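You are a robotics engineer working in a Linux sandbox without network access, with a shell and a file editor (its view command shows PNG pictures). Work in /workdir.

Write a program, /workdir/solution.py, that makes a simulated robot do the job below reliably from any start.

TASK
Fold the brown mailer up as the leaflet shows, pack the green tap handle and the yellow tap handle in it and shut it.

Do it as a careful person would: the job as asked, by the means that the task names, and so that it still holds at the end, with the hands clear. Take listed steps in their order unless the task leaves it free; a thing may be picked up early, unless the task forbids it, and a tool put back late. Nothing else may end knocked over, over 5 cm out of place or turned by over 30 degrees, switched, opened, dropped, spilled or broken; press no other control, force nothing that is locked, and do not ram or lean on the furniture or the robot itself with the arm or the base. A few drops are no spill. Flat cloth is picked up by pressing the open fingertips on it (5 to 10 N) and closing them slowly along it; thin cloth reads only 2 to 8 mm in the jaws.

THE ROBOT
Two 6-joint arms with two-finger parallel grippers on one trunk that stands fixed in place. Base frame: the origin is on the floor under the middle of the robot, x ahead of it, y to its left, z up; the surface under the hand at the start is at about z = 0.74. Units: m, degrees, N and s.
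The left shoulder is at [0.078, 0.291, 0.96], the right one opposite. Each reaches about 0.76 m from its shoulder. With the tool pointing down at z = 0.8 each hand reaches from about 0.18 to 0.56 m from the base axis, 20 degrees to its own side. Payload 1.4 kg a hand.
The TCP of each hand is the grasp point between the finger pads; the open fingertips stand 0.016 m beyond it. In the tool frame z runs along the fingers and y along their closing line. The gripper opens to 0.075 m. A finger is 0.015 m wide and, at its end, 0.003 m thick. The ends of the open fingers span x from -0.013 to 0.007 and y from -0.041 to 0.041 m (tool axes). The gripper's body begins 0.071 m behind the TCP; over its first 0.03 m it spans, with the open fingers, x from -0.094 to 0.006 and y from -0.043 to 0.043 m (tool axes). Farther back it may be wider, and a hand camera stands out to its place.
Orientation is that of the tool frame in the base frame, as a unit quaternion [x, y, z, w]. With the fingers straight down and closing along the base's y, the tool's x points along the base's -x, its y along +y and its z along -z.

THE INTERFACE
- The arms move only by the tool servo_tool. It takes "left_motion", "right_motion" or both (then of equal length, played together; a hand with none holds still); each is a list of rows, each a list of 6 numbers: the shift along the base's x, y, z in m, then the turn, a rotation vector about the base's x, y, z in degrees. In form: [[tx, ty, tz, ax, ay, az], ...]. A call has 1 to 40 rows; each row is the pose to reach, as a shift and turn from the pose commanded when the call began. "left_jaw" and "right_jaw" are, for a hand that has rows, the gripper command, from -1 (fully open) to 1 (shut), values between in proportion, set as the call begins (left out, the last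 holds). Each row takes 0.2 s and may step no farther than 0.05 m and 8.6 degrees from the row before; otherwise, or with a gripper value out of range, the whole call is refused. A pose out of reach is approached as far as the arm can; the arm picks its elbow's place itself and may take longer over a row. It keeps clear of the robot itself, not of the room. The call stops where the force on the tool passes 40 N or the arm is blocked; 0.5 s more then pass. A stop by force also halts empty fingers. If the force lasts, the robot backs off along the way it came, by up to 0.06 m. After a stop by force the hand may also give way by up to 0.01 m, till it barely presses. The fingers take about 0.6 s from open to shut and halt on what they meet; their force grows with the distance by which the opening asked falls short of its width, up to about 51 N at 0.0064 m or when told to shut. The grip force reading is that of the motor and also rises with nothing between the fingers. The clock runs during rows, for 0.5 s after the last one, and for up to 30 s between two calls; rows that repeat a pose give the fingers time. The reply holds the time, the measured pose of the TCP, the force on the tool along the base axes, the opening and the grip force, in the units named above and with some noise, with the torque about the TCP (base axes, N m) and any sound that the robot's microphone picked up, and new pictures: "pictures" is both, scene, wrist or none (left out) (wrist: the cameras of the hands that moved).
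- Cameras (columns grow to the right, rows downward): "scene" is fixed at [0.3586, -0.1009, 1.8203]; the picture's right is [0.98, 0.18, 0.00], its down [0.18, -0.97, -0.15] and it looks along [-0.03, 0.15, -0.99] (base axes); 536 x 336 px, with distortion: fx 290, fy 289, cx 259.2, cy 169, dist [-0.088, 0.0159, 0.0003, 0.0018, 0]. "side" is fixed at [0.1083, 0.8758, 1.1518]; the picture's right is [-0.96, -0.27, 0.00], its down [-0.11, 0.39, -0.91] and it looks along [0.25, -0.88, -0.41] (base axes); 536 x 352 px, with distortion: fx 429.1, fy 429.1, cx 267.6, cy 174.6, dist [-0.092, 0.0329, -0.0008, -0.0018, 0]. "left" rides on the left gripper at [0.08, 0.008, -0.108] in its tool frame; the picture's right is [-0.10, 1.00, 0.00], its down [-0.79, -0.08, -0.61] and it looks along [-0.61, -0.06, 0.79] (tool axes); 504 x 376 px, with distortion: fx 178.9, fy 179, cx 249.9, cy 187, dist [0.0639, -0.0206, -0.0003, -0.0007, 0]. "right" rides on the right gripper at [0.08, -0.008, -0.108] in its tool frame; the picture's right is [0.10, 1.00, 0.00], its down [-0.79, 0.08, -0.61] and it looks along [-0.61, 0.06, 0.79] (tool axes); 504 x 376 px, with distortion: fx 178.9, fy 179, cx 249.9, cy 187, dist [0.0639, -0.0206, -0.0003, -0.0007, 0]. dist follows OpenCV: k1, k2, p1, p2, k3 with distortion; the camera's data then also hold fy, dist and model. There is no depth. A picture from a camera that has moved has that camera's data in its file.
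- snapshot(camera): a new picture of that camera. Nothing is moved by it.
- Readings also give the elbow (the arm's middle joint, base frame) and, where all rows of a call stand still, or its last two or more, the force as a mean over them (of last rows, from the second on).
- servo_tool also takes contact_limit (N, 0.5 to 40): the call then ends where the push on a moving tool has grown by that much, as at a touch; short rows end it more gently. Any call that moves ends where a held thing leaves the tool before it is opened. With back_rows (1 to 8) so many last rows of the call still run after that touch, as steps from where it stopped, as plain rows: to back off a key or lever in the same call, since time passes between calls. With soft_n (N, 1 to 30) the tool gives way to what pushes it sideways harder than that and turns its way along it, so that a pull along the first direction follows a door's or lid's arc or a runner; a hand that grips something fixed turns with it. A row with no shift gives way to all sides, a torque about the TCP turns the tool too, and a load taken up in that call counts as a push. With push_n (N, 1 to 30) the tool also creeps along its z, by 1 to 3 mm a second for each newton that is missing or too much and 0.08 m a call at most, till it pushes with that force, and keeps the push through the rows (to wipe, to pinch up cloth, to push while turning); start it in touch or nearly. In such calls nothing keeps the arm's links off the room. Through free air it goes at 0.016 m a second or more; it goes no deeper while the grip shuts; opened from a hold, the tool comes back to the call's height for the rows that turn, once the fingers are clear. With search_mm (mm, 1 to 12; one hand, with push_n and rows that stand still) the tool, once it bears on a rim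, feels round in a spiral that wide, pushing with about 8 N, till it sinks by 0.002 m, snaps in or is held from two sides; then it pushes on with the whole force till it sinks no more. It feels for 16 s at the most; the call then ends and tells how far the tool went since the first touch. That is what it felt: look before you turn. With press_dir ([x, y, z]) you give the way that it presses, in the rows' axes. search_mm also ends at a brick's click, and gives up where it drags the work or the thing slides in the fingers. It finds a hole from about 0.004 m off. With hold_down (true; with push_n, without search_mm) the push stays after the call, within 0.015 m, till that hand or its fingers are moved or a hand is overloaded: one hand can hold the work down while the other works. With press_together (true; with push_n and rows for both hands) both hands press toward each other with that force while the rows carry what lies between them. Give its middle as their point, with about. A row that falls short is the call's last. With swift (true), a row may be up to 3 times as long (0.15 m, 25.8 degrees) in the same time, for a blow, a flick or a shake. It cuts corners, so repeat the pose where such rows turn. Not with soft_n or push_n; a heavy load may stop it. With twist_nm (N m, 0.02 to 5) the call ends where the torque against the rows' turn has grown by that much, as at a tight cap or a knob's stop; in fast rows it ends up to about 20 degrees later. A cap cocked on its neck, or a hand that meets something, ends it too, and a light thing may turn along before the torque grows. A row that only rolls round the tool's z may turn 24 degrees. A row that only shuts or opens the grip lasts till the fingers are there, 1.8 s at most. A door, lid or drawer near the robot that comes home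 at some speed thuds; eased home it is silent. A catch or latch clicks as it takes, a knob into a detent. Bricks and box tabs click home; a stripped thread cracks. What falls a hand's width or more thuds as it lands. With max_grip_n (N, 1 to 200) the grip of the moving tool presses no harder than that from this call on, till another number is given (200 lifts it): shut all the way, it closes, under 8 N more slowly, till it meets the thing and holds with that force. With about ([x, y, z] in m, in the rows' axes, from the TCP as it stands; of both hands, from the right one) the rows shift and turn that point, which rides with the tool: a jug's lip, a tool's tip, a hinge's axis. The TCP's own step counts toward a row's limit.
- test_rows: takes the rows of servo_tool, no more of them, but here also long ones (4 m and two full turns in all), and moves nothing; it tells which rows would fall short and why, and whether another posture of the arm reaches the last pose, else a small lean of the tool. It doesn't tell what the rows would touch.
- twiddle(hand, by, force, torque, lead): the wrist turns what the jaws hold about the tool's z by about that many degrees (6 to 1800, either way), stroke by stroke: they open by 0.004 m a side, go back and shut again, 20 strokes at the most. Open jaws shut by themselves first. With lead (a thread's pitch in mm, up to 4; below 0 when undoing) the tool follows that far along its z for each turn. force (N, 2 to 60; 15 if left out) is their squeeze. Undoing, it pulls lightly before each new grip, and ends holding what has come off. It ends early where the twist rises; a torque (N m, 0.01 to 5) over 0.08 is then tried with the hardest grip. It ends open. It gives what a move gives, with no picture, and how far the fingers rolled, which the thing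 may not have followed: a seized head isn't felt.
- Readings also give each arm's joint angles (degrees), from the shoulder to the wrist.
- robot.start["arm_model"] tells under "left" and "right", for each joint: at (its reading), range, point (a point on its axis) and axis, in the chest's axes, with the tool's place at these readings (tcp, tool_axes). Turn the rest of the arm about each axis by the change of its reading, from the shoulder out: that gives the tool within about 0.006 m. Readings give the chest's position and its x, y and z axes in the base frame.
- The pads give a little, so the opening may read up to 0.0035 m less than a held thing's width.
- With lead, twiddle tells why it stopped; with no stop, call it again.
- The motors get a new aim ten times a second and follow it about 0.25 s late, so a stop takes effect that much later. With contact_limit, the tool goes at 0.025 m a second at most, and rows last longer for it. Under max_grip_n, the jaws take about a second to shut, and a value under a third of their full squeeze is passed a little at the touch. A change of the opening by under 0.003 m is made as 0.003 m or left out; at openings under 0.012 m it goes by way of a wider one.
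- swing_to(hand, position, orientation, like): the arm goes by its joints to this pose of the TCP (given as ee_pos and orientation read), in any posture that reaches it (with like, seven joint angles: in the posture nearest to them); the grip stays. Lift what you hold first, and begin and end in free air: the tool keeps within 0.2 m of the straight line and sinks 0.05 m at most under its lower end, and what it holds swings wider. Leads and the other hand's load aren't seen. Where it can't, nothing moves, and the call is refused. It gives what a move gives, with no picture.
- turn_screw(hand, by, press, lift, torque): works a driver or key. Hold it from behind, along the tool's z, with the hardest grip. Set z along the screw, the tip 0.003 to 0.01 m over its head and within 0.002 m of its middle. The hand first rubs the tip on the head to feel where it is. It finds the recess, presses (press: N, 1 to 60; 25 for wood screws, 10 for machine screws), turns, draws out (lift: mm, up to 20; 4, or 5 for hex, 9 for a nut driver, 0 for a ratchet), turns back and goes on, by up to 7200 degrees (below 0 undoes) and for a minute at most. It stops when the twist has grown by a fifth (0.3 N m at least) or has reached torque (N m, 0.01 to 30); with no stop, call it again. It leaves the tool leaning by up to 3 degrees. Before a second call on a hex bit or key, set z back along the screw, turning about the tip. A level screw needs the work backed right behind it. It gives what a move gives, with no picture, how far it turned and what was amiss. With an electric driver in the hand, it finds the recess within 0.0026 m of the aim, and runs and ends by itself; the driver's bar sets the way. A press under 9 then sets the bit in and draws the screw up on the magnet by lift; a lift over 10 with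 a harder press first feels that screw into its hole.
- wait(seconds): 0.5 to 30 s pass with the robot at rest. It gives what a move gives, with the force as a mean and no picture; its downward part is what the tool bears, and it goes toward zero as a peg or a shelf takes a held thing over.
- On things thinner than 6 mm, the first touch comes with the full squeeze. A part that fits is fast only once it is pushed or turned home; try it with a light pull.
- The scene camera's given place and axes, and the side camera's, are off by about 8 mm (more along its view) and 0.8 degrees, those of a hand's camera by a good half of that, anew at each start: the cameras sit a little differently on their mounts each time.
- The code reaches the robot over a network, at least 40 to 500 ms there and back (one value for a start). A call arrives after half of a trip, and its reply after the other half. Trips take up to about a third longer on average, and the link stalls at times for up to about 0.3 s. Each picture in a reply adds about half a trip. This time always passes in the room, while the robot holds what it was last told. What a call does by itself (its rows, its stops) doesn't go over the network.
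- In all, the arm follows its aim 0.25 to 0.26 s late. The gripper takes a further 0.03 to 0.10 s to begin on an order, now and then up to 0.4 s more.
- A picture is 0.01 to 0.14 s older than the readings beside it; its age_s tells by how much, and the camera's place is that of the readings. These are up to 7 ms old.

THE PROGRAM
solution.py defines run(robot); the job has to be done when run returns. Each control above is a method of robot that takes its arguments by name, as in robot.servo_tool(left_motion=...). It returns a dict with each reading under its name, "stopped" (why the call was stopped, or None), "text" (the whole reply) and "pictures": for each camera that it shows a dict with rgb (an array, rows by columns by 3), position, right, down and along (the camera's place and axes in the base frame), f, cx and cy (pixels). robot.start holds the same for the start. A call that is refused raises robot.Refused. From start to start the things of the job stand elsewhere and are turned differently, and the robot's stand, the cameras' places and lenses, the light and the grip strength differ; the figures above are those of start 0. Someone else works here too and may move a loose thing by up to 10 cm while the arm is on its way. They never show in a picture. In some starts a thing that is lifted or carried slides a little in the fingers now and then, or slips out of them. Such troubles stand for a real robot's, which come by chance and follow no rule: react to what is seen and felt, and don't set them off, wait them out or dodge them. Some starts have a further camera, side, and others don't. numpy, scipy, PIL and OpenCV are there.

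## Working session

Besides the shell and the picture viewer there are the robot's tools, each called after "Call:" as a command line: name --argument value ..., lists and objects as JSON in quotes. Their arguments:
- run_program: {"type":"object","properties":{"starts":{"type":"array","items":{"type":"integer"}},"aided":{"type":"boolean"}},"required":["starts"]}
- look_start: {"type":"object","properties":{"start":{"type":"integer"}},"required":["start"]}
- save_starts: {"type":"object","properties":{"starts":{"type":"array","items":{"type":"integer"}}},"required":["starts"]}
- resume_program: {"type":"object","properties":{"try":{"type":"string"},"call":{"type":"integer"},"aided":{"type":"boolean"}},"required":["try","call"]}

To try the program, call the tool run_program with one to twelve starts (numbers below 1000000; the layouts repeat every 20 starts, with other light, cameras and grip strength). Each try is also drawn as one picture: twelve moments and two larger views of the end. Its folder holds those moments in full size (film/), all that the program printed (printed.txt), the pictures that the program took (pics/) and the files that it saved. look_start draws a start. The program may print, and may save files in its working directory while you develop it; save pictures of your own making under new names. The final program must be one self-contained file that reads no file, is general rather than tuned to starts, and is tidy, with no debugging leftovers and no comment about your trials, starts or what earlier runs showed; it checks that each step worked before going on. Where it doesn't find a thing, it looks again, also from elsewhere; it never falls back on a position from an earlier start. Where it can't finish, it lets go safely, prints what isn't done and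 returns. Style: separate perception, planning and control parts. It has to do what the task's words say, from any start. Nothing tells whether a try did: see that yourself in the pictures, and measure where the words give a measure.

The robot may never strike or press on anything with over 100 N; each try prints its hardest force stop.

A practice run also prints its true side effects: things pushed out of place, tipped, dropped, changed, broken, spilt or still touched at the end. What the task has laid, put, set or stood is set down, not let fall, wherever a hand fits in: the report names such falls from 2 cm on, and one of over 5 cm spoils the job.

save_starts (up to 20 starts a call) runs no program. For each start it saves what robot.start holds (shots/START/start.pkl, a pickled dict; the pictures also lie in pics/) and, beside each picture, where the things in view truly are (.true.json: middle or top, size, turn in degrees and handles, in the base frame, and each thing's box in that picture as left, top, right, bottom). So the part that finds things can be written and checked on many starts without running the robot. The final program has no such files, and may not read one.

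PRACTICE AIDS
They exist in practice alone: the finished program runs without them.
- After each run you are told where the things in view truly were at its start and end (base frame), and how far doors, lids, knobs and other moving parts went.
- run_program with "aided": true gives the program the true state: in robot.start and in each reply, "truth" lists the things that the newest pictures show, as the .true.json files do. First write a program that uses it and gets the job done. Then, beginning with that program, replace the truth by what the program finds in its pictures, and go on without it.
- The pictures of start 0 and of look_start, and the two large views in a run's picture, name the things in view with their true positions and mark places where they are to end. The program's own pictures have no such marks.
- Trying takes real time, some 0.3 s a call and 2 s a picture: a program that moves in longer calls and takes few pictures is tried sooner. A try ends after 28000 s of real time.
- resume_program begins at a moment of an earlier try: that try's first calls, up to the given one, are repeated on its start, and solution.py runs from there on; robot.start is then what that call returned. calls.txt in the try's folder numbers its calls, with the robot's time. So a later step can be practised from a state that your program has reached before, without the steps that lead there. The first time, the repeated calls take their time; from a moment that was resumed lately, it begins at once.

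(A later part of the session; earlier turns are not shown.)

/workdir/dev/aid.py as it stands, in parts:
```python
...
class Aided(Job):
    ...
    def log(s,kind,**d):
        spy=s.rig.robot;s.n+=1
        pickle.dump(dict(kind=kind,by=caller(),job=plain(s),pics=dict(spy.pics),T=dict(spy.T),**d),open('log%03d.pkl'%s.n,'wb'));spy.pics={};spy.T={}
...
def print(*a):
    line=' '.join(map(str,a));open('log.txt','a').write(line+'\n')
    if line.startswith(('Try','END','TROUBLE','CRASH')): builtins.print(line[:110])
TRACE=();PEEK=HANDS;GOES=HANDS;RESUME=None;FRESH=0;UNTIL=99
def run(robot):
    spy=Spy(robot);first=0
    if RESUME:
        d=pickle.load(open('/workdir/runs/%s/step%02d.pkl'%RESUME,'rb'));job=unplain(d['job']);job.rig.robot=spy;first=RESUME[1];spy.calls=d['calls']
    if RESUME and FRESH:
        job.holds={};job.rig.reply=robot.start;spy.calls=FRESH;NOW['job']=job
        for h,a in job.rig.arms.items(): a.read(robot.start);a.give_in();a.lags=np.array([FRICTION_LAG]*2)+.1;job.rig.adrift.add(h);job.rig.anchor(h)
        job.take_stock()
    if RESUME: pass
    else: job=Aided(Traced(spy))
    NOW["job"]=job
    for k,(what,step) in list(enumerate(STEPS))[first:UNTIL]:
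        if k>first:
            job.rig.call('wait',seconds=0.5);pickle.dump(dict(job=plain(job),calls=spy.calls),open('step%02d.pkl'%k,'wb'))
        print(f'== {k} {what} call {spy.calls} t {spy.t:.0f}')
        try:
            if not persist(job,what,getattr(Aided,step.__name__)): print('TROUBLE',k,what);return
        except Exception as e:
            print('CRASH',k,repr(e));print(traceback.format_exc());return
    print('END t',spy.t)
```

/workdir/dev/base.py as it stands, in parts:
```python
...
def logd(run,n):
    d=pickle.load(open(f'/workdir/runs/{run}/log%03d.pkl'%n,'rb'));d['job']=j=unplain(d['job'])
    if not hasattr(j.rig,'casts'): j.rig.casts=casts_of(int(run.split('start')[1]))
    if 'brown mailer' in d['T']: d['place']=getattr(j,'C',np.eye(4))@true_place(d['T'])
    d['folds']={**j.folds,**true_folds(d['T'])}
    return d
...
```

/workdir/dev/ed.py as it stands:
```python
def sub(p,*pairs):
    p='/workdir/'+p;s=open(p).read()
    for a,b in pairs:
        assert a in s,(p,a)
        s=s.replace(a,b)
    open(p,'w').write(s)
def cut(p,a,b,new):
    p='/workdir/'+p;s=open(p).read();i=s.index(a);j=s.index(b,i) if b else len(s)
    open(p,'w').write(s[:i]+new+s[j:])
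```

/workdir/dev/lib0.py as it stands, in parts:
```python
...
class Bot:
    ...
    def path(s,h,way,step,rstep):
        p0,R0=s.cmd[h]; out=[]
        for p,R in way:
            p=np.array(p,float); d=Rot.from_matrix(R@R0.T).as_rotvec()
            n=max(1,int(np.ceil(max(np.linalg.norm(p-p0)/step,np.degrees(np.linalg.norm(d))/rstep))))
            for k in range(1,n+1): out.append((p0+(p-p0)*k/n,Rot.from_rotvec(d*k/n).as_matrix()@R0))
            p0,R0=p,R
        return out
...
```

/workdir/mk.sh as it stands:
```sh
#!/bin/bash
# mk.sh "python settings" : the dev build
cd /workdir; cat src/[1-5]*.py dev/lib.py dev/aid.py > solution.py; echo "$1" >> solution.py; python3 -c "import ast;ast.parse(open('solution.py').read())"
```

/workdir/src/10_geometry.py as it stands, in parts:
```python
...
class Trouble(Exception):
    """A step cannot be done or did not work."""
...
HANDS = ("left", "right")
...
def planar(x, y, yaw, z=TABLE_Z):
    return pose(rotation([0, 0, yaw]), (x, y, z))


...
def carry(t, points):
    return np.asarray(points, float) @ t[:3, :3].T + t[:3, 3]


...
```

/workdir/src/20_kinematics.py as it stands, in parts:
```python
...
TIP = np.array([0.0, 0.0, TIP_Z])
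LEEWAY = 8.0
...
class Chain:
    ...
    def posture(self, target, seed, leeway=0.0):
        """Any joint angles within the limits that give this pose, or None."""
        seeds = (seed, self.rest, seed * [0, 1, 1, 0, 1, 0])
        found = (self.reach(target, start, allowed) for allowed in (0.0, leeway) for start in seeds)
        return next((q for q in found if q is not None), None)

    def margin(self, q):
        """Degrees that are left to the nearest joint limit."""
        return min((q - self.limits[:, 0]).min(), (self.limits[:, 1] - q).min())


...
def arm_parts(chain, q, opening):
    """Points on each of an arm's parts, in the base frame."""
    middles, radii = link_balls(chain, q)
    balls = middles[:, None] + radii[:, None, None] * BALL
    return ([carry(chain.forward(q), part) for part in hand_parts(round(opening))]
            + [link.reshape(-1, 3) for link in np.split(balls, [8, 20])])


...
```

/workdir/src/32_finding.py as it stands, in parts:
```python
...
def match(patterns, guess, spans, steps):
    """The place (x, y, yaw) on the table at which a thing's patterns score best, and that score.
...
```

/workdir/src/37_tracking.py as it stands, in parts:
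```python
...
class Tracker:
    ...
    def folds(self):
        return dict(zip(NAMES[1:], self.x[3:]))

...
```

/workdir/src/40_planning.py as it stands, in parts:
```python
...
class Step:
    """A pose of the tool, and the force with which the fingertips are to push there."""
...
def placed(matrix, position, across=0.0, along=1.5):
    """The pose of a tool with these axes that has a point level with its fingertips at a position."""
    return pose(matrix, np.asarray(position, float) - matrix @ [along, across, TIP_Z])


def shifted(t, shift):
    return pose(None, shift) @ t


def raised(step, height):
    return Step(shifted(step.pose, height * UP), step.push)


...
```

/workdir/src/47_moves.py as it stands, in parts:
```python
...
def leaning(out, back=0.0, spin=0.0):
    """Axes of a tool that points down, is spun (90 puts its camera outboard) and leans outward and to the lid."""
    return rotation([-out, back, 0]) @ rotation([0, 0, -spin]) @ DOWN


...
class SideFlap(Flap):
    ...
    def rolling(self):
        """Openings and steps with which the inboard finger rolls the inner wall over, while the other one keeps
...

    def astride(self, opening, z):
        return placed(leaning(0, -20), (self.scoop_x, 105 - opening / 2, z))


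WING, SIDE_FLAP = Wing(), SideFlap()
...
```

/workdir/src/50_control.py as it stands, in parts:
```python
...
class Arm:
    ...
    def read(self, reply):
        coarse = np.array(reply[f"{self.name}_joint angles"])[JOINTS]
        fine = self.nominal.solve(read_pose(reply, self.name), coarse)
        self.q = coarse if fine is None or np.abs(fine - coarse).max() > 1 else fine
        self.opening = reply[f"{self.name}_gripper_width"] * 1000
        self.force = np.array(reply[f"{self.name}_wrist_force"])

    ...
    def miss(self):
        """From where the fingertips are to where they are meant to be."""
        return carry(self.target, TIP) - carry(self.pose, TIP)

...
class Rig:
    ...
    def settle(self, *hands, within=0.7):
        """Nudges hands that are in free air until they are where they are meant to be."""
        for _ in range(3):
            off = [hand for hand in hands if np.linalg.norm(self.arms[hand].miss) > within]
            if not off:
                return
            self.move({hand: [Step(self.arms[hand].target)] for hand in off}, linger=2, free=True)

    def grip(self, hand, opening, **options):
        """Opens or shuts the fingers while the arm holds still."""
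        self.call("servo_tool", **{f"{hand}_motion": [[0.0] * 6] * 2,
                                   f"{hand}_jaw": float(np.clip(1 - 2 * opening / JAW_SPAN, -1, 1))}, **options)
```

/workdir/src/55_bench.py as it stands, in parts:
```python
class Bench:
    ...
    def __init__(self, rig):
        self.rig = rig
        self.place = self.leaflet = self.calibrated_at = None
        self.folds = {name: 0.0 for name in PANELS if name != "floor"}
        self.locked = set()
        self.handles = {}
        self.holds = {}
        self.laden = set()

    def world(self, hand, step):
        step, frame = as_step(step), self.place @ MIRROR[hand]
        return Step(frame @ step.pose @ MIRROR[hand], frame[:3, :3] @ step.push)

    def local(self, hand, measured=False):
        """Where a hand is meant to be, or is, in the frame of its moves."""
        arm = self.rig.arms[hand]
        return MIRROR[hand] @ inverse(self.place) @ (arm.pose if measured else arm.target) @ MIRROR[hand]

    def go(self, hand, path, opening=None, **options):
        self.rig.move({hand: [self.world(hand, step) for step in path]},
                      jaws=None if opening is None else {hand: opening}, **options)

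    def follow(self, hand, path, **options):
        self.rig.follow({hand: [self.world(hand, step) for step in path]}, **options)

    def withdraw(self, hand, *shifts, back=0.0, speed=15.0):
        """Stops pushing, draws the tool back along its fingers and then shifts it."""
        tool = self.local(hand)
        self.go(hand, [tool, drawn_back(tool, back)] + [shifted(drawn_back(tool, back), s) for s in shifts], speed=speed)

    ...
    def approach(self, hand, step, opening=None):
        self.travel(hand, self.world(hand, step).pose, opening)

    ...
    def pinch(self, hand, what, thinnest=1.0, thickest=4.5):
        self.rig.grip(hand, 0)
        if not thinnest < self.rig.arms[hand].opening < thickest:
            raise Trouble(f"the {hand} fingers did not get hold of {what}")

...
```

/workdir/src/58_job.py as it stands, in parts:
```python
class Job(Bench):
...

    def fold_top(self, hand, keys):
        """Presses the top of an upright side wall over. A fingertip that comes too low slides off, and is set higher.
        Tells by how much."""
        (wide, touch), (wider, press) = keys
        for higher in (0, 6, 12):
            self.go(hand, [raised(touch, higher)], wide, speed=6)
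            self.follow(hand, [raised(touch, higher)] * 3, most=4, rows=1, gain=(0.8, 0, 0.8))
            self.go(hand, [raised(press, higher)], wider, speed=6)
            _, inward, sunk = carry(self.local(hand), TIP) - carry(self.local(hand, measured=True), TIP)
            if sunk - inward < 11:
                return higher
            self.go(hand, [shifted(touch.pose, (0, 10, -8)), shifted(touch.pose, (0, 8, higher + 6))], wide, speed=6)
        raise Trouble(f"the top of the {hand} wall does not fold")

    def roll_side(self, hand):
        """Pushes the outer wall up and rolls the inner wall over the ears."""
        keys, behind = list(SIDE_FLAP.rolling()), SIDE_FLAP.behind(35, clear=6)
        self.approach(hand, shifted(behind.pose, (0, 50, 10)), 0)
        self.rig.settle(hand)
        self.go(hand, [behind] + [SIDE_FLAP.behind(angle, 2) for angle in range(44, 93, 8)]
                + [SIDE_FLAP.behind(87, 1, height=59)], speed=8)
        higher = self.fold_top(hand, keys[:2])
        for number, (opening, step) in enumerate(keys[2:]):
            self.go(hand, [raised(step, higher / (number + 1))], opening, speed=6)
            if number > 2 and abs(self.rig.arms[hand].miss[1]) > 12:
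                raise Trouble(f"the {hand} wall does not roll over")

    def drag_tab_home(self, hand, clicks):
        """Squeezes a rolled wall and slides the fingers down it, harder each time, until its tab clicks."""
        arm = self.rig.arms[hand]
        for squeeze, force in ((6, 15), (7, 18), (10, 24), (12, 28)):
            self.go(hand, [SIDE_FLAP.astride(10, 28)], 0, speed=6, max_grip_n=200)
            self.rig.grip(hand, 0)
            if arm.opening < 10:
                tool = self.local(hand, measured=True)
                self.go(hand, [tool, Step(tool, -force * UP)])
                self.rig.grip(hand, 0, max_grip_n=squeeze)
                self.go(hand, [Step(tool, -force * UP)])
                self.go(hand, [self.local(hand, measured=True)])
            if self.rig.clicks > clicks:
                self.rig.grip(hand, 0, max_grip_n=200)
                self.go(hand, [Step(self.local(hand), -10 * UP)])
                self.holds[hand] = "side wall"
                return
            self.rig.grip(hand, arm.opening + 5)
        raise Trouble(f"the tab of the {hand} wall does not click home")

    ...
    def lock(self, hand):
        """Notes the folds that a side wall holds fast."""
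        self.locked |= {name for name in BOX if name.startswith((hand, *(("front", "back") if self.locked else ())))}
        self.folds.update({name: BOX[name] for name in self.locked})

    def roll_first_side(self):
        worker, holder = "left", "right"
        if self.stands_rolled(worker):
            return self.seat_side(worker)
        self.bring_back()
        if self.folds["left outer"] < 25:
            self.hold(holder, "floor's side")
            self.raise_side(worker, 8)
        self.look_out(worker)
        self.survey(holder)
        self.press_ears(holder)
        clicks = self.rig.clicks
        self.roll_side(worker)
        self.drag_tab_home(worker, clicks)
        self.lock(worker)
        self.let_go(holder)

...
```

```bash
cd /workdir; cat runs/106*/log.txt | cut -c1-130
```

```text
49 take_stock c1032 [427.0, -14.6, 2.7] d[-3, 12, 0] e[-1.2, 0.9, -0.1] fit264 Rbe=88 Rfe=88 Ro=52 Rt=35 Ri=72 Rw=19 | Ro~77/52 Rt
== 9 roll the right wall in call 1032 t 2078
  pinch the side wall 8.6
50 roll_second_side c1044 [426.3, -13.5, 2.7] d[-1, 1, 0] e[-1.9, -0.1, -0.1] fit188 B=89 | Rt~68/35 Ri~-2/72
  c1051 r -7,108,60 m1,-2,0 p0,1,0 o0 box2,0,0 Ro=88
  c1054 r -9,103,66 m4,-1,5 p0,2,-1 o20 box1,0,0 Ro=86
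  c1057 r -9,103,66 m3,-1,5 p0,2,-1 o20 box1,0,0 
  c1060 r -7,103,69 m1,-2,2 p0,2,0 o20 box1,0,0 
  c1063 r -6,101,72 m1,-3,-1 p0,2,0 o20 box1,0,0 
  c1066 r -19,96,52 m14,-5,17 p0,6,-10 o24 box1,0,0 Ro=90 Rt=44 Ri=85
  STOP stopped in row 4 (right hand): the held thing left the tool; the commanded pose is now the measured 
  c1070 r -4,114,78 m-1,1,-1 p0,0,0 o20 box2,1,0 Rbe=88 Rfe=88 Ro=75 Rt=13 Ri=73
  c1073 r -5,102,79 m0,-2,-2 p0,2,-1 o20 box2,1,0 Ro=83
  c1076 r -5,102,79 m0,-2,-2 p0,2,-1 o20 box2,1,0 
  c1079 r -4,102,79 m-1,-2,-2 p0,2,-2 o20 box2,1,0 
  c1082 r -4,102,79 m-1,-3,-2 p0,2,-2 o20 box2,1,0 
  c1085 r -14,91,78 m9,-11,-3 p0,6,-10 o24 box2,1,0 Ro=90 Rt=29
  c1088 r -15,87,77 m10,-11,-9 p0,5,-13 o28 box2,1,0 Rt=45
  c1091 r -14,82,72 m10,-17,-17 p0,1,-13 o33 box2,1,0 Rt=94 Ri=68
  c1094 r -13,83,74 m9,-16,-19 p0,0,-3 o35 box2,1,0 Rt=97 Ri=64
  c1097 r -12,74,73 m8,-16,-16 p0,0,-2 o48 box2,1,0 Rt=92
Try 1 to roll the right wall in: the right wall does not roll over.
  at ['roll_second_side:2417', 'roll_side:2351']
  state F=89 Lbe=90 Lfe=90 Lo=90 Lt=82 Li=98 Rbe=89 Rfe=89 Ro=89 Rt=92 Ri=64 Rw=19
52 take_stock c1115 [427.8, -12.0, 2.6] d[2, 2, 0] e[-1.3, 0.4, -0.2] fit361 Ro=52 Rt=51 Ri=67 | Rt~63/51 Ri~53/67
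  pinch the side wall 8.6
53 roll_second_side c1126 [426.5, -12.0, 2.4] d[-1, 0, 0] e[-1.6, 0.4, -0.4] fit276  | Rt~62/51 Ri~54/67
  c1133 r -6,108,60 m0,-2,1 p0,1,0 o0 box2,0,0 Ro=89
  c1136 r -7,104,66 m2,0,5 p0,2,-1 o20 box2,0,0 Ro=84
  c1139 r -8,104,66 m2,0,5 p0,2,-1 o20 box2,1,0 
  c1142 r -7,103,69 m2,-1,2 p0,2,0 o20 box2,1,0 Ro=86
  c1145 r -4,102,73 m-2,-2,-2 p0,2,1 o20 box2,1,0 
  c1148 r -22,97,51 m17,-4,18 p0,6,-10 o24 box2,1,0 Ro=90 Rt=58 Ri=71
  STOP stopped in row 6 (right hand): the held thing left the tool; the commanded pose is now the measured 
  c1152 r -4,115,74 m-2,2,3 p0,0,0 o19 box2,2,0 Rbe=88 Ro=70 Rt=50 Ri=67
  c1155 r -4,102,76 m-1,-3,0 p0,2,-1 o19 box2,2,0 Ro=82
  c1158 r -4,102,76 m-1,-3,0 p0,2,-1 o19 box2,2,0 
  c1161 r -5,101,77 m0,-3,0 p0,2,-1 o19 box2,2,0 
  c1164 r -5,101,77 m0,-3,0 p-1,2,-1 o19 box2,2,0 
  c1167 r -9,91,74 m4,-10,1 p0,6,-10 o23 box2,2,0 Ro=90 Rt=64
  c1170 r -9,88,74 m5,-10,-6 p0,5,-13 o28 box2,2,0 Rt=82
  c1173 r -9,86,73 m5,-14,-18 p0,1,-13 o33 box2,2,0 Rt=90
  c1176 r -8,85,76 m3,-14,-21 p0,0,-3 o36 box2,2,0 
  c1179 r -8,79,78 m3,-12,-21 p0,0,-2 o47 box2,2,0 Rt=83
  c1182 r -7,72,75 m2,-9,-15 p0,0,-2 o54 box2,2,0 Rt=81
  c1185 r -6,73,70 m0,-8,-17 p0,-1,-3 o51 box2,2,0 Rt=86
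  c1188 r -5,76,67 m-1,-7,-21 p0,-1,-3 o48 box2,2,0 Rt=94
  c1191 r -5,78,65 m-1,-6,-26 p0,-2,-2 o42 box2,2,0 
  c1194 r -5,80,64 m-2,-7,-30 p0,-2,-2 o38 box2,2,0 
  c1197 r -4,85,63 m-2,-6,-38 p0,0,0 o28 box2,2,0 
  c1200 r -4,89,63 m-2,-7,-40 p0,0,0 o19 box3,2,0 
  c1203 r -3,97,63 m-4,-3,-35 p0,0,0 o0 box3,2,0 
  c1207 r -5,97,63 m2,0,0 p0,0,-15 o0 box3,2,0 
  c1211 r -4,97,63 m2,0,0 p0,0,-15 o0 box3,2,0 
  c1214 r -3,97,67 m-1,-1,-4 p0,0,0 o0 box3,2,0 Rt=80
  c1218 r -1,87,36 m-5,-13,-7 p0,0,0 o0 box3,2,0 Rt=78 Ri=87
  c1222 r -15,77,15 m14,-10,21 p0,0,-18 o0 box3,2,0 Ri=82
  c1226 r -15,77,15 m14,-10,21 p0,0,-18 o0 box3,2,0 
  c1229 r -14,74,14 m-1,-4,1 p0,0,0 o0 box3,2,0 
  c1233 r -9,86,28 m3,-14,0 p0,0,0 o0 box3,0,0 Rt=67 Ri=96
  c1237 r -25,75,4 m17,-11,25 p0,0,-24 o0 box3,0,0 Rt=80 Ri=78
  c1241 r -26,75,3 m18,-11,26 p0,0,-24 o0 box3,-1,0 
  c1244 r -22,71,5 m-4,-4,-2 p0,0,0 o0 box3,-1,0 Rt=79
  c1248 r -9,88,29 m3,-12,0 p0,0,0 o0 box4,-2,0 Rt=66 Ri=97
  c1252 r -28,78,1 m19,-10,28 p0,0,-28 o0 box4,-2,0 Rt=77 Ri=80
  c1256 r -28,78,1 m19,-10,28 p0,0,-28 o0 box4,-3,0 
  c1259 r -22,74,5 m-5,-5,-4 p0,0,0 o0 box4,-3,0 
Try 2 to roll the right wall in: the tab of the right wall does not click home.
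  at ['roll_second_side:2418', 'drag_tab_home:2371']
  state B=89 F=89 Lbe=89 Lfe=89 Lo=90 Lt=82 Li=98 Rbe=89 Rfe=89 Ro=88 Rt=74 Ri=80
TROUBLE 9 roll the right wall in
```

```bash
cd /workdir; python3 - <<'E'
import sys;sys.path.insert(0,'dev')
from ed import *
cut('src/58_job.py','    def roll_side(self, hand):','    def drag_tab_home(','''    def stand_side_up(self, hand):
        behind = SIDE_FLAP.behind(35, clear=6)
        self.approach(hand, shifted(behind.pose, (0, 50, 10)), 0)
        self.rig.settle(hand)
        self.go(hand, [behind] + [SIDE_FLAP.behind(angle, 2) for angle in range(44, 93, 8)]
                + [SIDE_FLAP.behind(87, 1, height=59)], speed=8)

    def roll_side(self, hand):
        """Pushes the outer wall up, rolls the inner wall over the ears and locks it. Where the outboard fingertip
        has come onto the top, it folds that well enough, but must then get behind the wall again."""
        arm, clicks, keys = self.rig.arms[hand], self.rig.clicks, list(SIDE_FLAP.rolling())
        self.stand_side_up(hand)
        higher = self.fold_top(hand, keys[:2])
        for (opening, step), share in zip(keys[2:4], (1, 0.5)):
            self.go(hand, [raised(step, higher * share)], opening, speed=6)
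        self.folds.update({f"{hand} top": 48, f"{hand} inner": 45})
        if arm.miss[2] < -6:
            tool = self.local(hand, measured=True)
            self.go(hand, [tool, shifted(tool, (0, 0, 20)), shifted(tool, (0, 80, 20))], speed=12)
            self.stand_side_up(hand)
            self.go(hand, [keys[0][1]], keys[0][0], speed=6)
        for number, (opening, step) in enumerate(keys[4:]):
            self.go(hand, [step], opening, speed=6)
            if number and np.abs(arm.miss[1:] / (12, 20)).max() > 1:
                raise Trouble(f"the {hand} wall does not roll over")
        self.drag_tab_home(hand, clicks)
        self.lock(hand)

''')
sub('src/58_job.py',
('''        clicks = self.rig.clicks
        self.roll_side(worker)
        self.drag_tab_home(worker, clicks)
        self.lock(worker)
''','''        self.roll_side(worker)
'''),
('''            self.rig.grip(hand, 0)
            if arm.opening < 10:
''','''            self.pinch(hand, "the rolled wall", 6, 40)
            if arm.opening < 10:
'''))
E
python3 - <<'E'
# how large do the misses get at the later keys in good rolls?
import glob,re
M=[]
for f in glob.glob('/workdir/runs/09[0-6]_*/log.txt')+glob.glob('/workdir/runs/102_*/log.txt'):
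    L=open(f).read().split('\n');row=[]
    for l in L+['']:
        m=re.match(r'  c\d+ ([lr]) (\S+) m(\S+) p(\S+) o(\d+)',l)
        if m: row.append((int(m[5]),[int(x) for x in m[3].split(',')],m[4]))
        elif 'STOP' in l or 'CLICK' in l: pass
        else:
            k=[i for i,r in enumerate(row) if re.match(r'-?\d+,-?[01],-13$',r[2])]
            if k and len(row)>k[-1]+9: M.append((f[14:26],row[k[-1]][1][2],max(abs(r[1][2]) for r in row[k[-1]+2:k[-1]+10]),max(abs(r[1][1]) for r in row[k[-1]+2:k[-1]+10])))
            row=[]
print(len(M));print(sorted(m[1] for m in M));print(sorted(m[2] for m in M));print(sorted(m[3] for m in M))
E
./mk.sh "UNTIL=10;TRIES=2;TRACE=('roll_side','fold_top','drag_tab_home','hold');PEEK=('right','left');RESUME=('102_start410',9);FRESH=1025"
```

```text
57
[-1, 3, 3, 3, 3, 3, 4, 4, 7, 8, 8, 8, 9, 9, 10, 10, 11, 11, 11, 11, 11, 11, 12, 12, 12, 12, 12, 13, 13, 14, 14, 15, 16, 16, 16, 17, 17, 18, 18, 18, 19, 19, 19, 19, 19, 19, 19, 20, 20, 20, 22, 23, 23, 24, 24, 39, 39]
[5, 6, 6, 6, 6, 6, 6, 6, 6, 6, 7, 7, 7, 7, 7, 7, 7, 7, 7, 7, 7, 7, 7, 7, 7, 7, 7, 7, 7, 7, 7, 7, 7, 7, 8, 8, 8, 8, 8, 8, 8, 8, 8, 8, 9, 9, 9, 9, 9, 9, 10, 10, 11, 11, 27, 29, 45]
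[3, 3, 3, 4, 4, 4, 4, 4, 4, 4, 4, 4, 4, 4, 4, 4, 4, 4, 4, 5, 5, 5, 5, 5, 5, 5, 5, 5, 5, 5, 5, 5, 5, 5, 5, 5, 5, 5, 5, 6, 6, 6, 6, 6, 6, 6, 6, 6, 6, 7, 7, 7, 7, 20, 27, 29, 29]
```

Call:
resume_program --try "101_start410" --call 1025 --aided true

```text
start 410: the program ran to its end; ended at 2258 s after 154 calls; force stops 0; side effects: none; picture: runs/107_start410/film.png
truly, at the start (base frame, m): brown mailer middle [0.512, -0.14, 0.741], turned 118.0 degrees; green tap handle middle [0.699, 0.298, 0.749], turned -130.0 degrees; brown mailer inside top [0.508, -0.142, 0.743], turned 118.0 degrees; yellow tap handle middle [0.397, -0.43, 0.749], turned -70.0 degrees; brown mailer tuck flap middle [0.3, -0.251, 0.741], turned to -0.0 degrees (shut 90.0, open 0.0); brown mailer left lid wing middle [0.421, -0.316, 0.741], turned to 0.0 degrees (shut 90.0, open 0.0); brown mailer lid middle [0.368, -0.215, 0.741], turned to -0.0 degrees (shut 90.0, open 0.0); brown mailer left back ear middle [0.497, -0.286, 0.741], turned to 0.0 degrees (shut 90.0, open 0.0)
truly, at the end (base frame, m): brown mailer middle [0.433, -0.021, 0.741], turned -91.0 degrees; green tap handle middle [0.412, 0.401, 0.749], turned 179.0 degrees; brown mailer inside top [0.437, -0.021, 0.743], turned -91.0 degrees; yellow tap handle middle [0.394, -0.42, 0.749], turned -1.0 degrees; brown mailer right wall top middle [0.432, -0.162, 0.793], turned to 40.2 degrees (shut 90.0, open 0.0)
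truly, parts that move: brown mailer tuck flap turns from 90 (shut) to 0 (open) degrees: -0 at the start, -0 to 0.1 on the way, 0.1 at the end; brown mailer left lid wing turns from 90 (shut) to 0 (open) degrees: 0 at the start, 0 to 0.1 on the way, 0 at the end; brown mailer lid turns from 90 (shut) to 0 (open) degrees: -0 at the start, -38.1 to -0 on the way, -38 at the end; brown mailer left back ear turns from 90 (shut) to 0 (open) degrees: 0 at the start, 0 to 89.8 on the way, 89.5 at the end; brown mailer right lid wing turns from 90 (shut) to 0 (open) degrees: 18.8 at the start, 18.8 to 18.9 on the way, 18.9 at the end; brown mailer right inner wall turns from 90 (shut) to 0 (open) degrees: 71.5 at the start, 71.2 to 122.4 on the way, 71.7 at the end; brown mailer right wall top turns from 90 (shut) to 0 (open) degrees: 34.7 at the start, 34.5 to 69.8 on the way, 40.2 at the end; brown mailer left wall top turns from 90 (shut) to 0 (open) degrees: 81.2 at the start, 81 to 83.3 on the way, 81.6 at the end
Try 1 to roll the right wall in: the tab of the right wall does not click home.
Try 2 to roll the right wall in: an arm has no free way to where it has to go.
TROUBLE 9 roll the right wall in
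```

```bash
cd /workdir; cat runs/107*/log.txt | cut -c1-110
```

```text
49 take_stock c1032 [426.9, -14.6, 2.7] d[-3, 12, 0] e[-1.2, 0.8, -0.1] fit264 Rbe=88 Rfe=88 Ro=52 Rt=35 Ri=72
== 9 roll the right wall in call 1032 t 2078
  pinch the side wall 8.6
50 roll_second_side c1044 [426.0, -13.4, 2.7] d[-1, 1, 0] e[-1.1, 0.1, -0.1] fit190 B=89 | Ro~75/51 Rt~69/35 R
  c1052 r -7,104,67 m1,-1,4 p0,2,-1 o20 box1,0,0 Ro=85
  c1055 r -8,104,66 m2,-1,4 p0,2,-1 o20 box1,0,0 
  c1058 r -7,103,69 m2,-2,2 p0,2,0 o20 box1,1,0 
  c1061 r -6,102,72 m0,-2,-1 p0,2,0 o20 box1,1,0 
  c1064 r -16,96,53 m11,-5,16 p0,6,-10 o24 box1,1,0 Ro=90 Rt=41 Ri=80
  c1067 r -19,95,43 m14,-2,19 p0,5,-13 o27 box1,1,0 Ro=86 Ri=98
  c1070 r -21,98,31 m16,-1,22 p0,1,-13 o35 box1,1,0 Rt=45 Ri=102
  c1073 r -16,97,42 m11,-1,11 p0,0,-3 o35 box1,1,0 Ro=83 Rt=40 Ri=90
  c1076 r -13,95,47 m8,5,8 p0,0,-2 o48 box1,1,0 Ro=73 Rt=38 Ri=82
  c1079 r -14,87,47 m8,6,11 p0,0,-2 o54 box1,1,0 Ro=78
  c1082 r -13,87,43 m7,6,9 p0,-1,-3 o51 box1,1,0 Ro=81 Rt=40 Ri=86
  c1085 r -13,88,38 m6,5,7 p0,-1,-3 o48 box1,1,0 Ro=83 Ri=94
  c1088 r -12,91,31 m6,7,8 p0,-2,-2 o43 box1,1,0 Ro=86 Rt=41 Ri=102
  c1091 r -13,95,26 m6,7,6 p0,-2,-2 o38 box1,1,0 Rt=44 Ri=108
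  c1094 r -10,92,25 m4,1,0 p0,0,0 o28 box1,1,0 Rt=48 Ri=109
  c1097 r -9,96,22 m2,0,0 p0,0,0 o19 box1,1,0 Rt=51 Ri=116
  c1100 r -8,100,23 m2,0,5 p0,0,0 o8 box1,2,0 Rt=57 Ri=122
  pinch the rolled wall 8.3
  c1104 r -11,100,20 m2,0,3 p0,0,-15 o8 box1,2,0 
  c1108 r -10,99,19 m2,0,4 p0,0,-15 o9 box1,2,0 Rt=61 Ri=119
  c1111 r -9,98,20 m-1,-1,-1 p0,0,0 o9 box1,2,0 
  c1115 r -8,100,22 m1,0,6 p0,0,0 o8 box2,2,0 Rt=57 Ri=122
  pinch the rolled wall 7.9
  c1119 r -10,100,18 m2,0,4 p0,0,-18 o8 box2,2,0 
  c1123 r -10,101,15 m2,1,7 p0,0,-18 o9 box2,2,0 Rt=61 Ri=118
  c1126 r -9,100,15 m-2,-1,0 p0,0,0 o9 box2,2,0 
  c1130 r -8,101,19 m2,1,10 p0,0,0 o8 box2,1,0 Rt=58 Ri=122
  pinch the rolled wall 8.3
  c1134 r -14,103,11 m6,2,8 p0,0,-24 o8 box1,1,0 
  c1138 r -14,102,3 m5,1,16 p0,0,-24 o9 box1,0,0 Rt=68 Ri=112
  c1141 r -10,100,5 m-4,-2,-2 p0,0,0 o9 box1,0,0 
  c1145 r -10,104,15 m3,4,14 p0,0,0 o8 box1,-4,0 Rt=64 Ri=116
  pinch the rolled wall 8.3
  c1149 r -18,107,1 m8,2,14 p0,0,-28 o8 box1,-4,0 Lt=81 Li=99 Rt=66 Ri=114
  c1153 r -18,106,1 m8,2,14 p0,0,-28 o9 box1,-4,0 Rt=70 Ri=110
  c1156 r -12,104,5 m-6,-2,-4 p0,0,0 o9 box1,-4,0 
Try 1 to roll the right wall in: the tab of the right wall does not click home.
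  at ['roll_second_side:2428', 'roll_side:2365', 'drag_tab_home:2386']
  state B=89 F=89 Lfe=90 Lo=90 Lt=81 Li=99 Rbe=90 Rfe=90 Ro=90 Rt=67 Ri=112
Try 2 to roll the right wall in: an arm has no free way to where it has to go.
  at ['take_stock:1854', 'survey:1848', 'look_out:1836', 'travel:1797', 'plan:1099']
  state B=89 F=89 lid=-38 Lo=90 Lt=82 Li=98 Rbe=88 Rfe=88 Ro=71 Rt=42 Ri=76 Rw=19
TROUBLE 9 roll the right wall in
```

```bash
cd /workdir; python3 - <<'E'
import sys;sys.path.insert(0,'dev')
from ed import *
cut('src/58_job.py','    def fold_top(self, hand, keys):','    def drag_tab_home(','''    def stand_side_up(self, hand):
        behind = SIDE_FLAP.behind(35, clear=6)
        self.approach(hand, shifted(behind.pose, (0, 50, 10)), 0)
        self.rig.settle(hand)
        self.go(hand, [behind] + [SIDE_FLAP.behind(angle, 2) for angle in range(44, 93, 8)]
                + [SIDE_FLAP.behind(87, 1, height=59)], speed=8)

    def fold_top(self, hand, keys):
        """Presses the top of a side wall over. A fingertip that comes too low slides off, and is set higher."""
        (wide, touch), (wider, press) = keys[:2]
        self.stand_side_up(hand)
        for higher in (0, 6, 12):
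            self.go(hand, [raised(touch, higher)], wide, speed=6)
            self.follow(hand, [raised(touch, higher)] * 3, most=4, rows=1, gain=(0.8, 0, 0.8))
            self.go(hand, [raised(press, higher)], wider, speed=6)
            _, inward, sunk = carry(self.local(hand), TIP) - carry(self.local(hand, measured=True), TIP)
            if sunk - inward < 11:
                for number, (opening, step) in enumerate(keys[2:], 1):
                    self.go(hand, [raised(step, higher / number)], opening, speed=6)
                return
            self.go(hand, [shifted(touch.pose, (0, 10, -8)), shifted(touch.pose, (0, 8, higher + 6))], wide, speed=6)
        raise Trouble(f"the top of the {hand} wall does not fold")

    def refold_top(self, hand, keys):
        """Once the inner wall is bent, it is no lever any more: the heel of the fingers presses on the top itself."""
        steps = SIDE_FLAP.heeling()
        self.approach(hand, shifted(steps[0].pose, (0, 40, 10)), 0)
        self.rig.settle(hand)
        for step in steps:
            self.go(hand, [step], speed=5)
        self.withdraw(hand, (0, 0, 25), (0, 90, 25))
        self.stand_side_up(hand)
        self.go(hand, [keys[0][1]], keys[0][0], speed=6)

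    def roll_side(self, hand):
        """Pushes the outer wall up, rolls the inner wall over the ears and locks it."""
        clicks, keys = self.rig.clicks, list(SIDE_FLAP.rolling())
        fold = self.refold_top if hand in self.bent else self.fold_top
        self.bent.add(hand)
        fold(hand, keys[:4])
        self.folds.update({f"{hand} top": 48, f"{hand} inner": 45})
        for number, (opening, step) in enumerate(keys[4:]):
            self.go(hand, [step], opening, speed=6)
            if number and np.abs(self.rig.arms[hand].miss[1:] / (12, 20)).max() > 1:
                raise Trouble(f"the {hand} wall does not roll over")
        self.drag_tab_home(hand, clicks)
        self.lock(hand)

''')
sub('src/58_job.py',('((6, 15), (7, 18), (10, 24), (12, 28))','((6, 15), (6, 16), (8, 19), (9, 22))'))
sub('src/55_bench.py',('''        self.locked = set()
''','''        self.locked, self.bent = set(), set()
'''))
sub('src/47_moves.py',('''    def astride(self, opening, z):''','''    def heeling(self):
        """Steps with which shut fingers push the outer wall up, go over it and press its top down with their heel."""
        return [Step(placed(leaning(lean, -10, -90), (self.scoop_x, y, z), along=-4), (0, -inward, -down))
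                for lean, y, z, inward, down in ((46, 170, 36, 0, 0), (46, 135, 38, 1, 0), (50, 122, 48, 1.5, 0),
                                                 (56, 110, 56, 2, 0), (60, 102, 68, 2, 1), (60, 86, 73, 2, 4),
                                                 (58, 84, 71, 4, 16), (36, 84, 61, 1, 18))]

    def astride(self, opening, z):'''))
sub('dev/aid.py',("    if RESUME and FRESH:\n","    if RESUME: job.__dict__.setdefault('bent',set(BENT))\n    if RESUME and FRESH:\n"),("FRESH=0;","FRESH=0;BENT=();"))
E
cat > dev/w5.py <<'E'
from base import *
job=logd('107_start410',50)['job']
for X in (400,426,445):
  job.place=planar(X,0,0)
  for hand in HANDS:
    A=job.rig.arms[hand];q=A.q;out=[]
    for st in SIDE_FLAP.heeling():
        q2=A.chain.posture(job.world(hand,st).pose,q,LEEWAY)
        if q2 is None: out.append(None);continue
        q=q2;P=np.vstack(arm_parts(A.chain,q,0));out.append((round(A.chain.margin(q)),round(P[:,2].min()-740)))
    print(X,hand,out)
E
cd dev; python3 w5.py; cd ..; ./mk.sh "UNTIL=10;TRIES=1;TRACE=('roll_side','fold_top','refold_top','drag_tab_home','hold');PEEK=('right','left');RESUME=('102_start410',9);FRESH=1025;BENT=['right']"
```

```text
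400 left [(27, 14), (17, 16), (15, 19), (11, 16), (8, 20), (3, 25), (3, 27), (4, 59)]
400 right [(34, 14), (25, 16), (22, 19), (19, 16), (16, 20), (11, 25), (11, 27), (12, 59)]
426 left [(26, 14), (18, 16), (15, 19), (12, 16), (9, 20), (4, 25), (4, 27), (6, 59)]
426 right [(34, 14), (25, 16), (22, 19), (19, 16), (16, 20), (11, 25), (12, 27), (13, 59)]
445 left [(26, 14), (18, 16), (15, 19), (12, 16), (9, 20), (5, 25), (5, 27), (6, 59)]
445 right [(33, 14), (25, 16), (23, 19), (19, 16), (16, 20), (12, 25), (12, 27), (14, 59)]
```

Call:
resume_program --try "101_start410" --call 1025 --aided true

```text
start 410: the program ran to its end; ended at 2256 s after 153 calls; force stops 0; side effects: handle box right roll is still touched; handle box right inner is still touched; picture: runs/108_start410/film.png
truly, at the start (base frame, m): brown mailer middle [0.512, -0.14, 0.741], turned 118.0 degrees; green tap handle middle [0.699, 0.298, 0.749], turned -130.0 degrees; brown mailer inside top [0.508, -0.142, 0.743], turned 118.0 degrees; yellow tap handle middle [0.397, -0.43, 0.749], turned -70.0 degrees; brown mailer tuck flap middle [0.3, -0.251, 0.741], turned to -0.0 degrees (shut 90.0, open 0.0); brown mailer left lid wing middle [0.421, -0.316, 0.741], turned to 0.0 degrees (shut 90.0, open 0.0); brown mailer lid middle [0.368, -0.215, 0.741], turned to -0.0 degrees (shut 90.0, open 0.0); brown mailer left back ear middle [0.497, -0.286, 0.741], turned to 0.0 degrees (shut 90.0, open 0.0)
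truly, at the end (base frame, m): brown mailer middle [0.434, -0.023, 0.741], turned -90.0 degrees; green tap handle middle [0.412, 0.401, 0.749], turned 179.0 degrees; brown mailer inside top [0.438, -0.023, 0.743], turned -90.0 degrees; yellow tap handle middle [0.394, -0.42, 0.749], turned -1.0 degrees; brown mailer right inner wall middle [0.434, -0.115, 0.801], turned to 78.7 degrees (shut 90.0, open 0.0); brown mailer right wall top middle [0.433, -0.146, 0.802], turned to 39.0 degrees (shut 90.0, open 0.0); brown mailer right front ear middle [0.404, -0.123, 0.771], turned to 88.2 degrees (shut 90.0, open 0.0); brown mailer right outer wall middle [0.434, -0.137, 0.77], turned to 70.3 degrees (shut 90.0, open 0.0); brown mailer right lid wing middle [0.512, -0.136, 0.846], turned to 18.9 degrees (shut 90.0, open 0.0); brown mailer front wall middle [0.382, -0.023, 0.772], turned to 89.4 degrees (shut 90.0, open 0.0); brown mailer back wall middle [0.486, -0.023, 0.772], turned to 89.0 degrees (shut 90.0, open 0.0); brown mailer lid middle [0.518, -0.023, 0.841], turned to -38.0 degrees (shut 90.0, open 0.0); brown mailer left wall top middle [0.434, 0.077, 0.803], turned to 81.7 degrees (shut 90.0, open 0.0); brown mailer left inner wall middle [0.434, 0.074, 0.774], turned to 97.6 degrees (shut 90.0, open 0.0); brown mailer left front ear middle [0.405, 0.077, 0.771], turned to 89.4 degrees (shut 90.0, open 0.0); brown mailer tuck flap middle [0.566, -0.023, 0.901], turned to 0.1 degrees (shut 90.0, open 0.0)
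truly, parts that move: brown mailer tuck flap turns from 90 (shut) to 0 (open) degrees: -0 at the start, -0 to 0.1 on the way, 0.1 at the end; brown mailer left lid wing turns from 90 (shut) to 0 (open) degrees: 0 at the start, 0 to 0.1 on the way, 0 at the end; brown mailer lid turns from 90 (shut) to 0 (open) degrees: -0 at the start, -38.1 to -0 on the way, -38 at the end; brown mailer left back ear turns from 90 (shut) to 0 (open) degrees: 0 at the start, 0 to 89.9 on the way, 89.4 at the end; brown mailer right lid wing turns from 90 (shut) to 0 (open) degrees: 18.8 at the start, 18.8 to 18.9 on the way, 18.9 at the end; brown mailer right inner wall turns from 90 (shut) to 0 (open) degrees: 71.5 at the start, 71.1 to 122.8 on the way, 78.7 at the end; brown mailer right wall top turns from 90 (shut) to 0 (open) degrees: 34.7 at the start, 33.4 to 63.4 on the way, 39 at the end; brown mailer left wall top turns from 90 (shut) to 0 (open) degrees: 81.2 at the start, 80.9 to 82.9 on the way, 81.7 at the end
Try 1 to roll the right wall in: the tab of the right wall does not click home.
TROUBLE 9 roll the right wall in
```

```bash
cd /workdir; cat runs/108*/log.txt | cut -c1-100
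```

```text
49 take_stock c1032 [427.0, -14.6, 2.7] d[-3, 12, 0] e[-1.2, 0.8, -0.1] fit266 Rbe=88 Rfe=88 Ro=52 R
== 9 roll the right wall in call 1032 t 2078
  pinch the side wall 8.6
50 roll_second_side c1044 [426.3, -13.1, 2.7] d[-1, 2, 0] e[-1.8, 0.4, -0.1] fit187 B=89 | Ro~75/51 
  c1051 r -9,167,40 m0,0,-1 p0,0,0 o0 box2,0,0 
  c1054 r -9,132,39 m1,0,1 p0,1,0 o0 box2,0,0 Ro=63
  c1057 r -9,117,51 m1,-2,0 p0,1,0 o0 box2,0,0 Ro=81
  c1060 r -9,107,56 m1,-1,3 p0,2,0 o0 box2,0,0 Ro=90
  c1063 r -9,102,65 m1,2,7 p0,2,-1 o0 box2,1,0 
  c1066 r -7,95,64 m-2,11,13 p0,2,-4 o0 box3,6,1 
  c1069 r -8,95,61 m-1,13,13 p0,4,-16 o0 box3,7,1 Rbe=92 Rfe=92
  c1072 r -9,94,60 m0,13,3 p0,1,-18 o0 box3,7,1 Rbe=100 Rfe=99 Rt=53
  c1081 r -8,103,67 m2,-2,4 p0,2,-1 o20 box3,7,1 Rbe=89 Rfe=89 Ro=81 Rt=34
  c1084 r -11,98,50 m6,-1,3 p0,0,-3 o36 box3,7,1 Ro=72 Rt=39 Ri=80
  c1087 r -10,92,49 m6,1,6 p0,0,-2 o48 box3,7,1 
  c1090 r -11,85,49 m6,3,9 p0,0,-2 o54 box3,7,1 Ro=75
  c1093 r -12,84,46 m6,3,5 p0,-1,-3 o51 box3,7,1 Ro=78 Ri=86
  c1096 r -11,84,43 m5,2,2 p0,-1,-3 o48 box3,7,1 Ro=82 Rt=33 Ri=94
  c1099 r -11,87,34 m5,3,5 p0,-2,-2 o44 box3,7,1 Ro=86 Rt=38 Ri=103
  c1102 r -11,92,27 m4,5,6 p0,-2,-2 o38 box3,7,1 Ro=88 Rt=45 Ri=108
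  c1105 r -7,88,25 m1,-3,0 p0,0,0 o28 box3,7,1 Ri=110
  c1108 r -7,94,23 m0,-1,-1 p0,0,0 o19 box3,7,1 Rt=51 Ri=120
  c1111 r -8,99,24 m1,-1,4 p0,0,0 o8 box3,3,0 Rt=57 Ri=122
  pinch the rolled wall 7.9
  c1115 r -10,99,21 m2,0,3 p0,0,-15 o8 box3,3,0 
  c1119 r -10,99,20 m2,0,5 p0,0,-15 o9 box3,3,0 Rt=61 Ri=119
  c1122 r -8,98,21 m-1,-1,-2 p0,0,0 o9 box3,3,0 
  c1126 r -7,99,23 m1,-1,5 p0,0,0 o8 box3,3,0 Rt=58 Ri=122
  pinch the rolled wall 8.3
  c1130 r -10,99,19 m2,0,4 p0,0,-16 o8 box3,3,0 
  c1134 r -11,100,10 m4,1,13 p0,0,-16 o9 box3,3,0 Rt=61 Ri=119
  c1137 r -10,98,10 m-2,-2,0 p0,0,0 o9 box3,3,0 
  c1141 r -10,104,19 m3,4,10 p0,0,0 o8 box3,-2,0 Rt=58 Ri=122
  pinch the rolled wall 8.3
  c1145 r -14,105,8 m4,1,11 p0,0,-19 o8 box2,-2,0 Lt=81 Li=99 Rt=60 Ri=120
  c1149 r -14,105,8 m4,1,11 p0,0,-19 o9 box2,-2,0 
  c1152 r -11,104,9 m-3,-1,-2 p0,0,0 o9 box2,-2,0 
  c1156 r -11,105,18 m4,5,11 p0,0,0 o8 box2,-4,0 Lt=83 Li=98 Rt=58 Ri=121
  pinch the rolled wall 8.3
  c1160 r -16,106,6 m5,0,11 p0,0,-22 o8 box2,-4,0 Lt=81 Li=100 Rt=60 Ri=119
  c1164 r -15,106,4 m5,0,13 p0,0,-22 o9 box2,-4,0 Rt=62 Ri=117
  c1167 r -13,104,5 m-3,-1,-1 p0,0,0 o9 box2,-4,0 
Try 1 to roll the right wall in: the tab of the right wall does not click home.
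  at ['roll_second_side:2441', 'roll_side:2378', 'drag_tab_home:2399']
  state B=89 F=89 Lfe=90 Lo=90 Lt=81 Li=99 Rbe=90 Rfe=90 Ro=90 Rt=63 Ri=114 Rw=19
TROUBLE 9 roll the right wall in
```

```bash
cd /workdir; python3 - <<'E'
import sys;sys.path.insert(0,'dev')
from ed import *
sub('src/47_moves.py',('''(56, 110, 56, 2, 0), (60, 102, 68, 2, 1), (60, 86, 73, 2, 4),
                                                 (58, 84, 71, 4, 16), (36, 84, 61, 1, 18))]''',
'''(54, 114, 56, 1, 0), (60, 110, 78, 0, 0), (60, 94, 80, 0, 0),
                                                 (60, 84, 75, 2, 3), (58, 82, 71, 3, 14), (34, 82, 61, 1, 19))]'''))
E
./mk.sh "UNTIL=10;TRIES=1;TRACE=('fold_top','refold_top','drag_tab_home','hold');PEEK=('right','left');RESUME=('102_start410',9);FRESH=1025;BENT=['right']"
```

```text
(no output)
```

Call:
resume_program --try "101_start410" --call 1025 --aided true

```text
start 410: the program ran to its end; ended at 2250 s after 137 calls; force stops 0; side effects: handle box right roll is still touched; handle box right inner is still touched; picture: runs/109_start410/film.png
truly, at the start (base frame, m): brown mailer middle [0.512, -0.14, 0.741], turned 118.0 degrees; green tap handle middle [0.699, 0.298, 0.749], turned -130.0 degrees; brown mailer inside top [0.508, -0.142, 0.743], turned 118.0 degrees; yellow tap handle middle [0.397, -0.43, 0.749], turned -70.0 degrees; brown mailer tuck flap middle [0.3, -0.251, 0.741], turned to -0.0 degrees (shut 90.0, open 0.0); brown mailer left lid wing middle [0.421, -0.316, 0.741], turned to 0.0 degrees (shut 90.0, open 0.0); brown mailer lid middle [0.368, -0.215, 0.741], turned to -0.0 degrees (shut 90.0, open 0.0); brown mailer left back ear middle [0.497, -0.286, 0.741], turned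 to 0.0 degrees (shut 90.0, open 0.0)
truly, at the end (base frame, m): brown mailer middle [0.434, -0.025, 0.741], turned -90.0 degrees; green tap handle middle [0.412, 0.401, 0.749], turned 179.0 degrees; brown mailer inside top [0.438, -0.025, 0.743], turned -90.0 degrees; yellow tap handle middle [0.394, -0.42, 0.749], turned -1.0 degrees; brown mailer right wall top middle [0.433, -0.146, 0.803], turned to 39.2 degrees (shut 90.0, open 0.0); brown mailer right inner wall middle [0.433, -0.116, 0.8], turned to 79.7 degrees (shut 90.0, open 0.0); brown mailer right front ear middle [0.404, -0.125, 0.771], turned to 87.8 degrees (shut 90.0, open 0.0); brown mailer right outer wall middle [0.433, -0.138, 0.771], turned to 71.5 degrees (shut 90.0, open 0.0); brown mailer right back ear middle [0.463, -0.126, 0.771], turned to 87.7 degrees (shut 90.0, open 0.0); brown mailer right lid wing middle [0.511, -0.138, 0.846], turned to 18.9 degrees (shut 90.0, open 0.0); brown mailer front wall middle [0.382, -0.024, 0.772], turned to 89.4 degrees (shut 90.0, open 0.0); brown mailer back wall middle [0.486, -0.025, 0.772], turned to 89.0 degrees (shut 90.0, open 0.0); brown mailer lid middle [0.518, -0.025, 0.841], turned to -38.0 degrees (shut 90.0, open 0.0); brown mailer left wall top middle [0.435, 0.076, 0.803], turned to 81.9 degrees (shut 90.0, open 0.0); brown mailer left inner wall middle [0.435, 0.072, 0.774], turned to 97.3 degrees (shut 90.0, open 0.0); brown mailer left front ear middle [0.405, 0.076, 0.771], turned to 89.4 degrees (shut 90.0, open 0.0)
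truly, parts that move: brown mailer tuck flap turns from 90 (shut) to 0 (open) degrees: -0 at the start, -0 to 0.1 on the way, 0.1 at the end; brown mailer left lid wing turns from 90 (shut) to 0 (open) degrees: 0 at the start, 0 to 0.1 on the way, 0 at the end; brown mailer lid turns from 90 (shut) to 0 (open) degrees: -0 at the start, -38.1 to -0 on the way, -38 at the end; brown mailer left back ear turns from 90 (shut) to 0 (open) degrees: 0 at the start, 0 to 89.8 on the way, 89.5 at the end; brown mailer right lid wing turns from 90 (shut) to 0 (open) degrees: 18.8 at the start, 18.8 to 18.9 on the way, 18.9 at the end; brown mailer right inner wall turns from 90 (shut) to 0 (open) degrees: 71.5 at the start, 62.4 to 122.8 on the way, 79.7 at the end; brown mailer right wall top turns from 90 (shut) to 0 (open) degrees: 34.7 at the start, 30.6 to 63.1 on the way, 39.2 at the end; brown mailer left wall top turns from 90 (shut) to 0 (open) degrees: 81.2 at the start, 81.2 to 83.4 on the way, 81.9 at the end
Try 1 to roll the right wall in: the tab of the right wall does not click home.
TROUBLE 9 roll the right wall in
```

```bash
cd /workdir; cat runs/109*/log.txt | cut -c1-100 | head -32
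```

```text
49 take_stock c1032 [427.0, -14.7, 2.8] d[-3, 12, 0] e[-1.2, 0.8, -0.0] fit265 Rbe=88 Rfe=88 Ro=52 R
== 9 roll the right wall in call 1032 t 2078
  pinch the side wall 8.6
50 roll_second_side c1044 [426.3, -13.4, 2.7] d[-1, 1, 0] e[-1.9, 0.1, -0.1] fit191 B=89 | Rt~68/35 
  c1051 r -11,167,38 m3,0,1 p0,0,0 o0 box2,0,0 
  c1054 r -11,132,38 m2,0,3 p0,1,0 o0 box2,0,0 Ro=62
  c1057 r -12,118,49 m4,-2,2 p0,1,0 o0 box2,0,0 Ro=81
  c1060 r -12,111,57 m4,0,2 p0,1,0 o0 box2,0,0 Ro=87
  c1063 r -7,108,83 m-1,0,-2 p0,0,0 o0 box2,0,0 Ro=52
  c1066 r -9,92,82 m0,0,2 p0,0,0 o0 box2,0,0 
  c1069 r -14,81,75 m5,0,4 p0,2,-3 o0 box2,0,0 Ro=54 Rt=44 Ri=76
  c1072 r -13,83,68 m5,3,6 p0,3,-14 o0 box2,0,0 Rbe=85 Ro=50 Rt=58 Ri=62
  c1075 r -18,74,63 m10,-4,0 p0,1,-19 o0 box2,0,0 Rbe=102 Rfe=102 Ro=55 Rt=31 Ri=89
  c1083 r -7,103,67 m2,-1,4 p0,2,-1 o20 box2,0,0 Rbe=89 Rfe=89 Ro=86 Rt=34 Ri=71
  c1095 r -9,101,23 m3,1,5 p0,0,0 o8 box2,1,0 Ro=90 Rt=57 Ri=122
  pinch the rolled wall 7.9
  c1099 r -12,100,20 m3,0,3 p0,0,-15 o8 box2,1,0 
  c1103 r -12,101,19 m2,0,4 p0,0,-15 o9 box2,1,0 Rt=61 Ri=119
  c1106 r -10,100,21 m-1,-1,-1 p0,0,0 o9 box2,1,0 
  c1110 r -10,101,22 m3,1,7 p0,0,0 o8 box2,1,0 Rt=57 Ri=122
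  pinch the rolled wall 7.9
  c1114 r -12,101,18 m2,0,3 p0,0,-16 o8 box2,1,0 
  c1118 r -14,101,9 m4,1,13 p0,0,-16 o9 box2,1,0 Rt=61 Ri=119
  c1121 r -12,100,8 m-1,-1,0 p0,0,0 o9 box2,1,0 
  c1125 r -10,106,17 m3,6,11 p0,0,0 o8 box3,-5,0 Rt=58 Ri=122
  pinch the rolled wall 8.3
  c1129 r -15,106,6 m4,1,11 p0,0,-19 o8 box2,-4,0 Lt=81 Li=99 Rt=60 Ri=120
  c1133 r -15,107,6 m4,1,11 p0,0,-19 o9 box2,-4,0 
  c1136 r -13,105,8 m-2,-2,-2 p0,0,0 o9 box2,-4,0 
  c1140 r -12,105,16 m5,5,13 p0,0,0 o8 box2,-5,0 Lt=83 Li=97 Rt=58 Ri=121
  pinch the rolled wall 8.3
  c1144 r -16,106,5 m4,1,10 p0,0,-22 o8 box1,-5,0 Lt=81 Li=99 Rt=60 Ri=119
```

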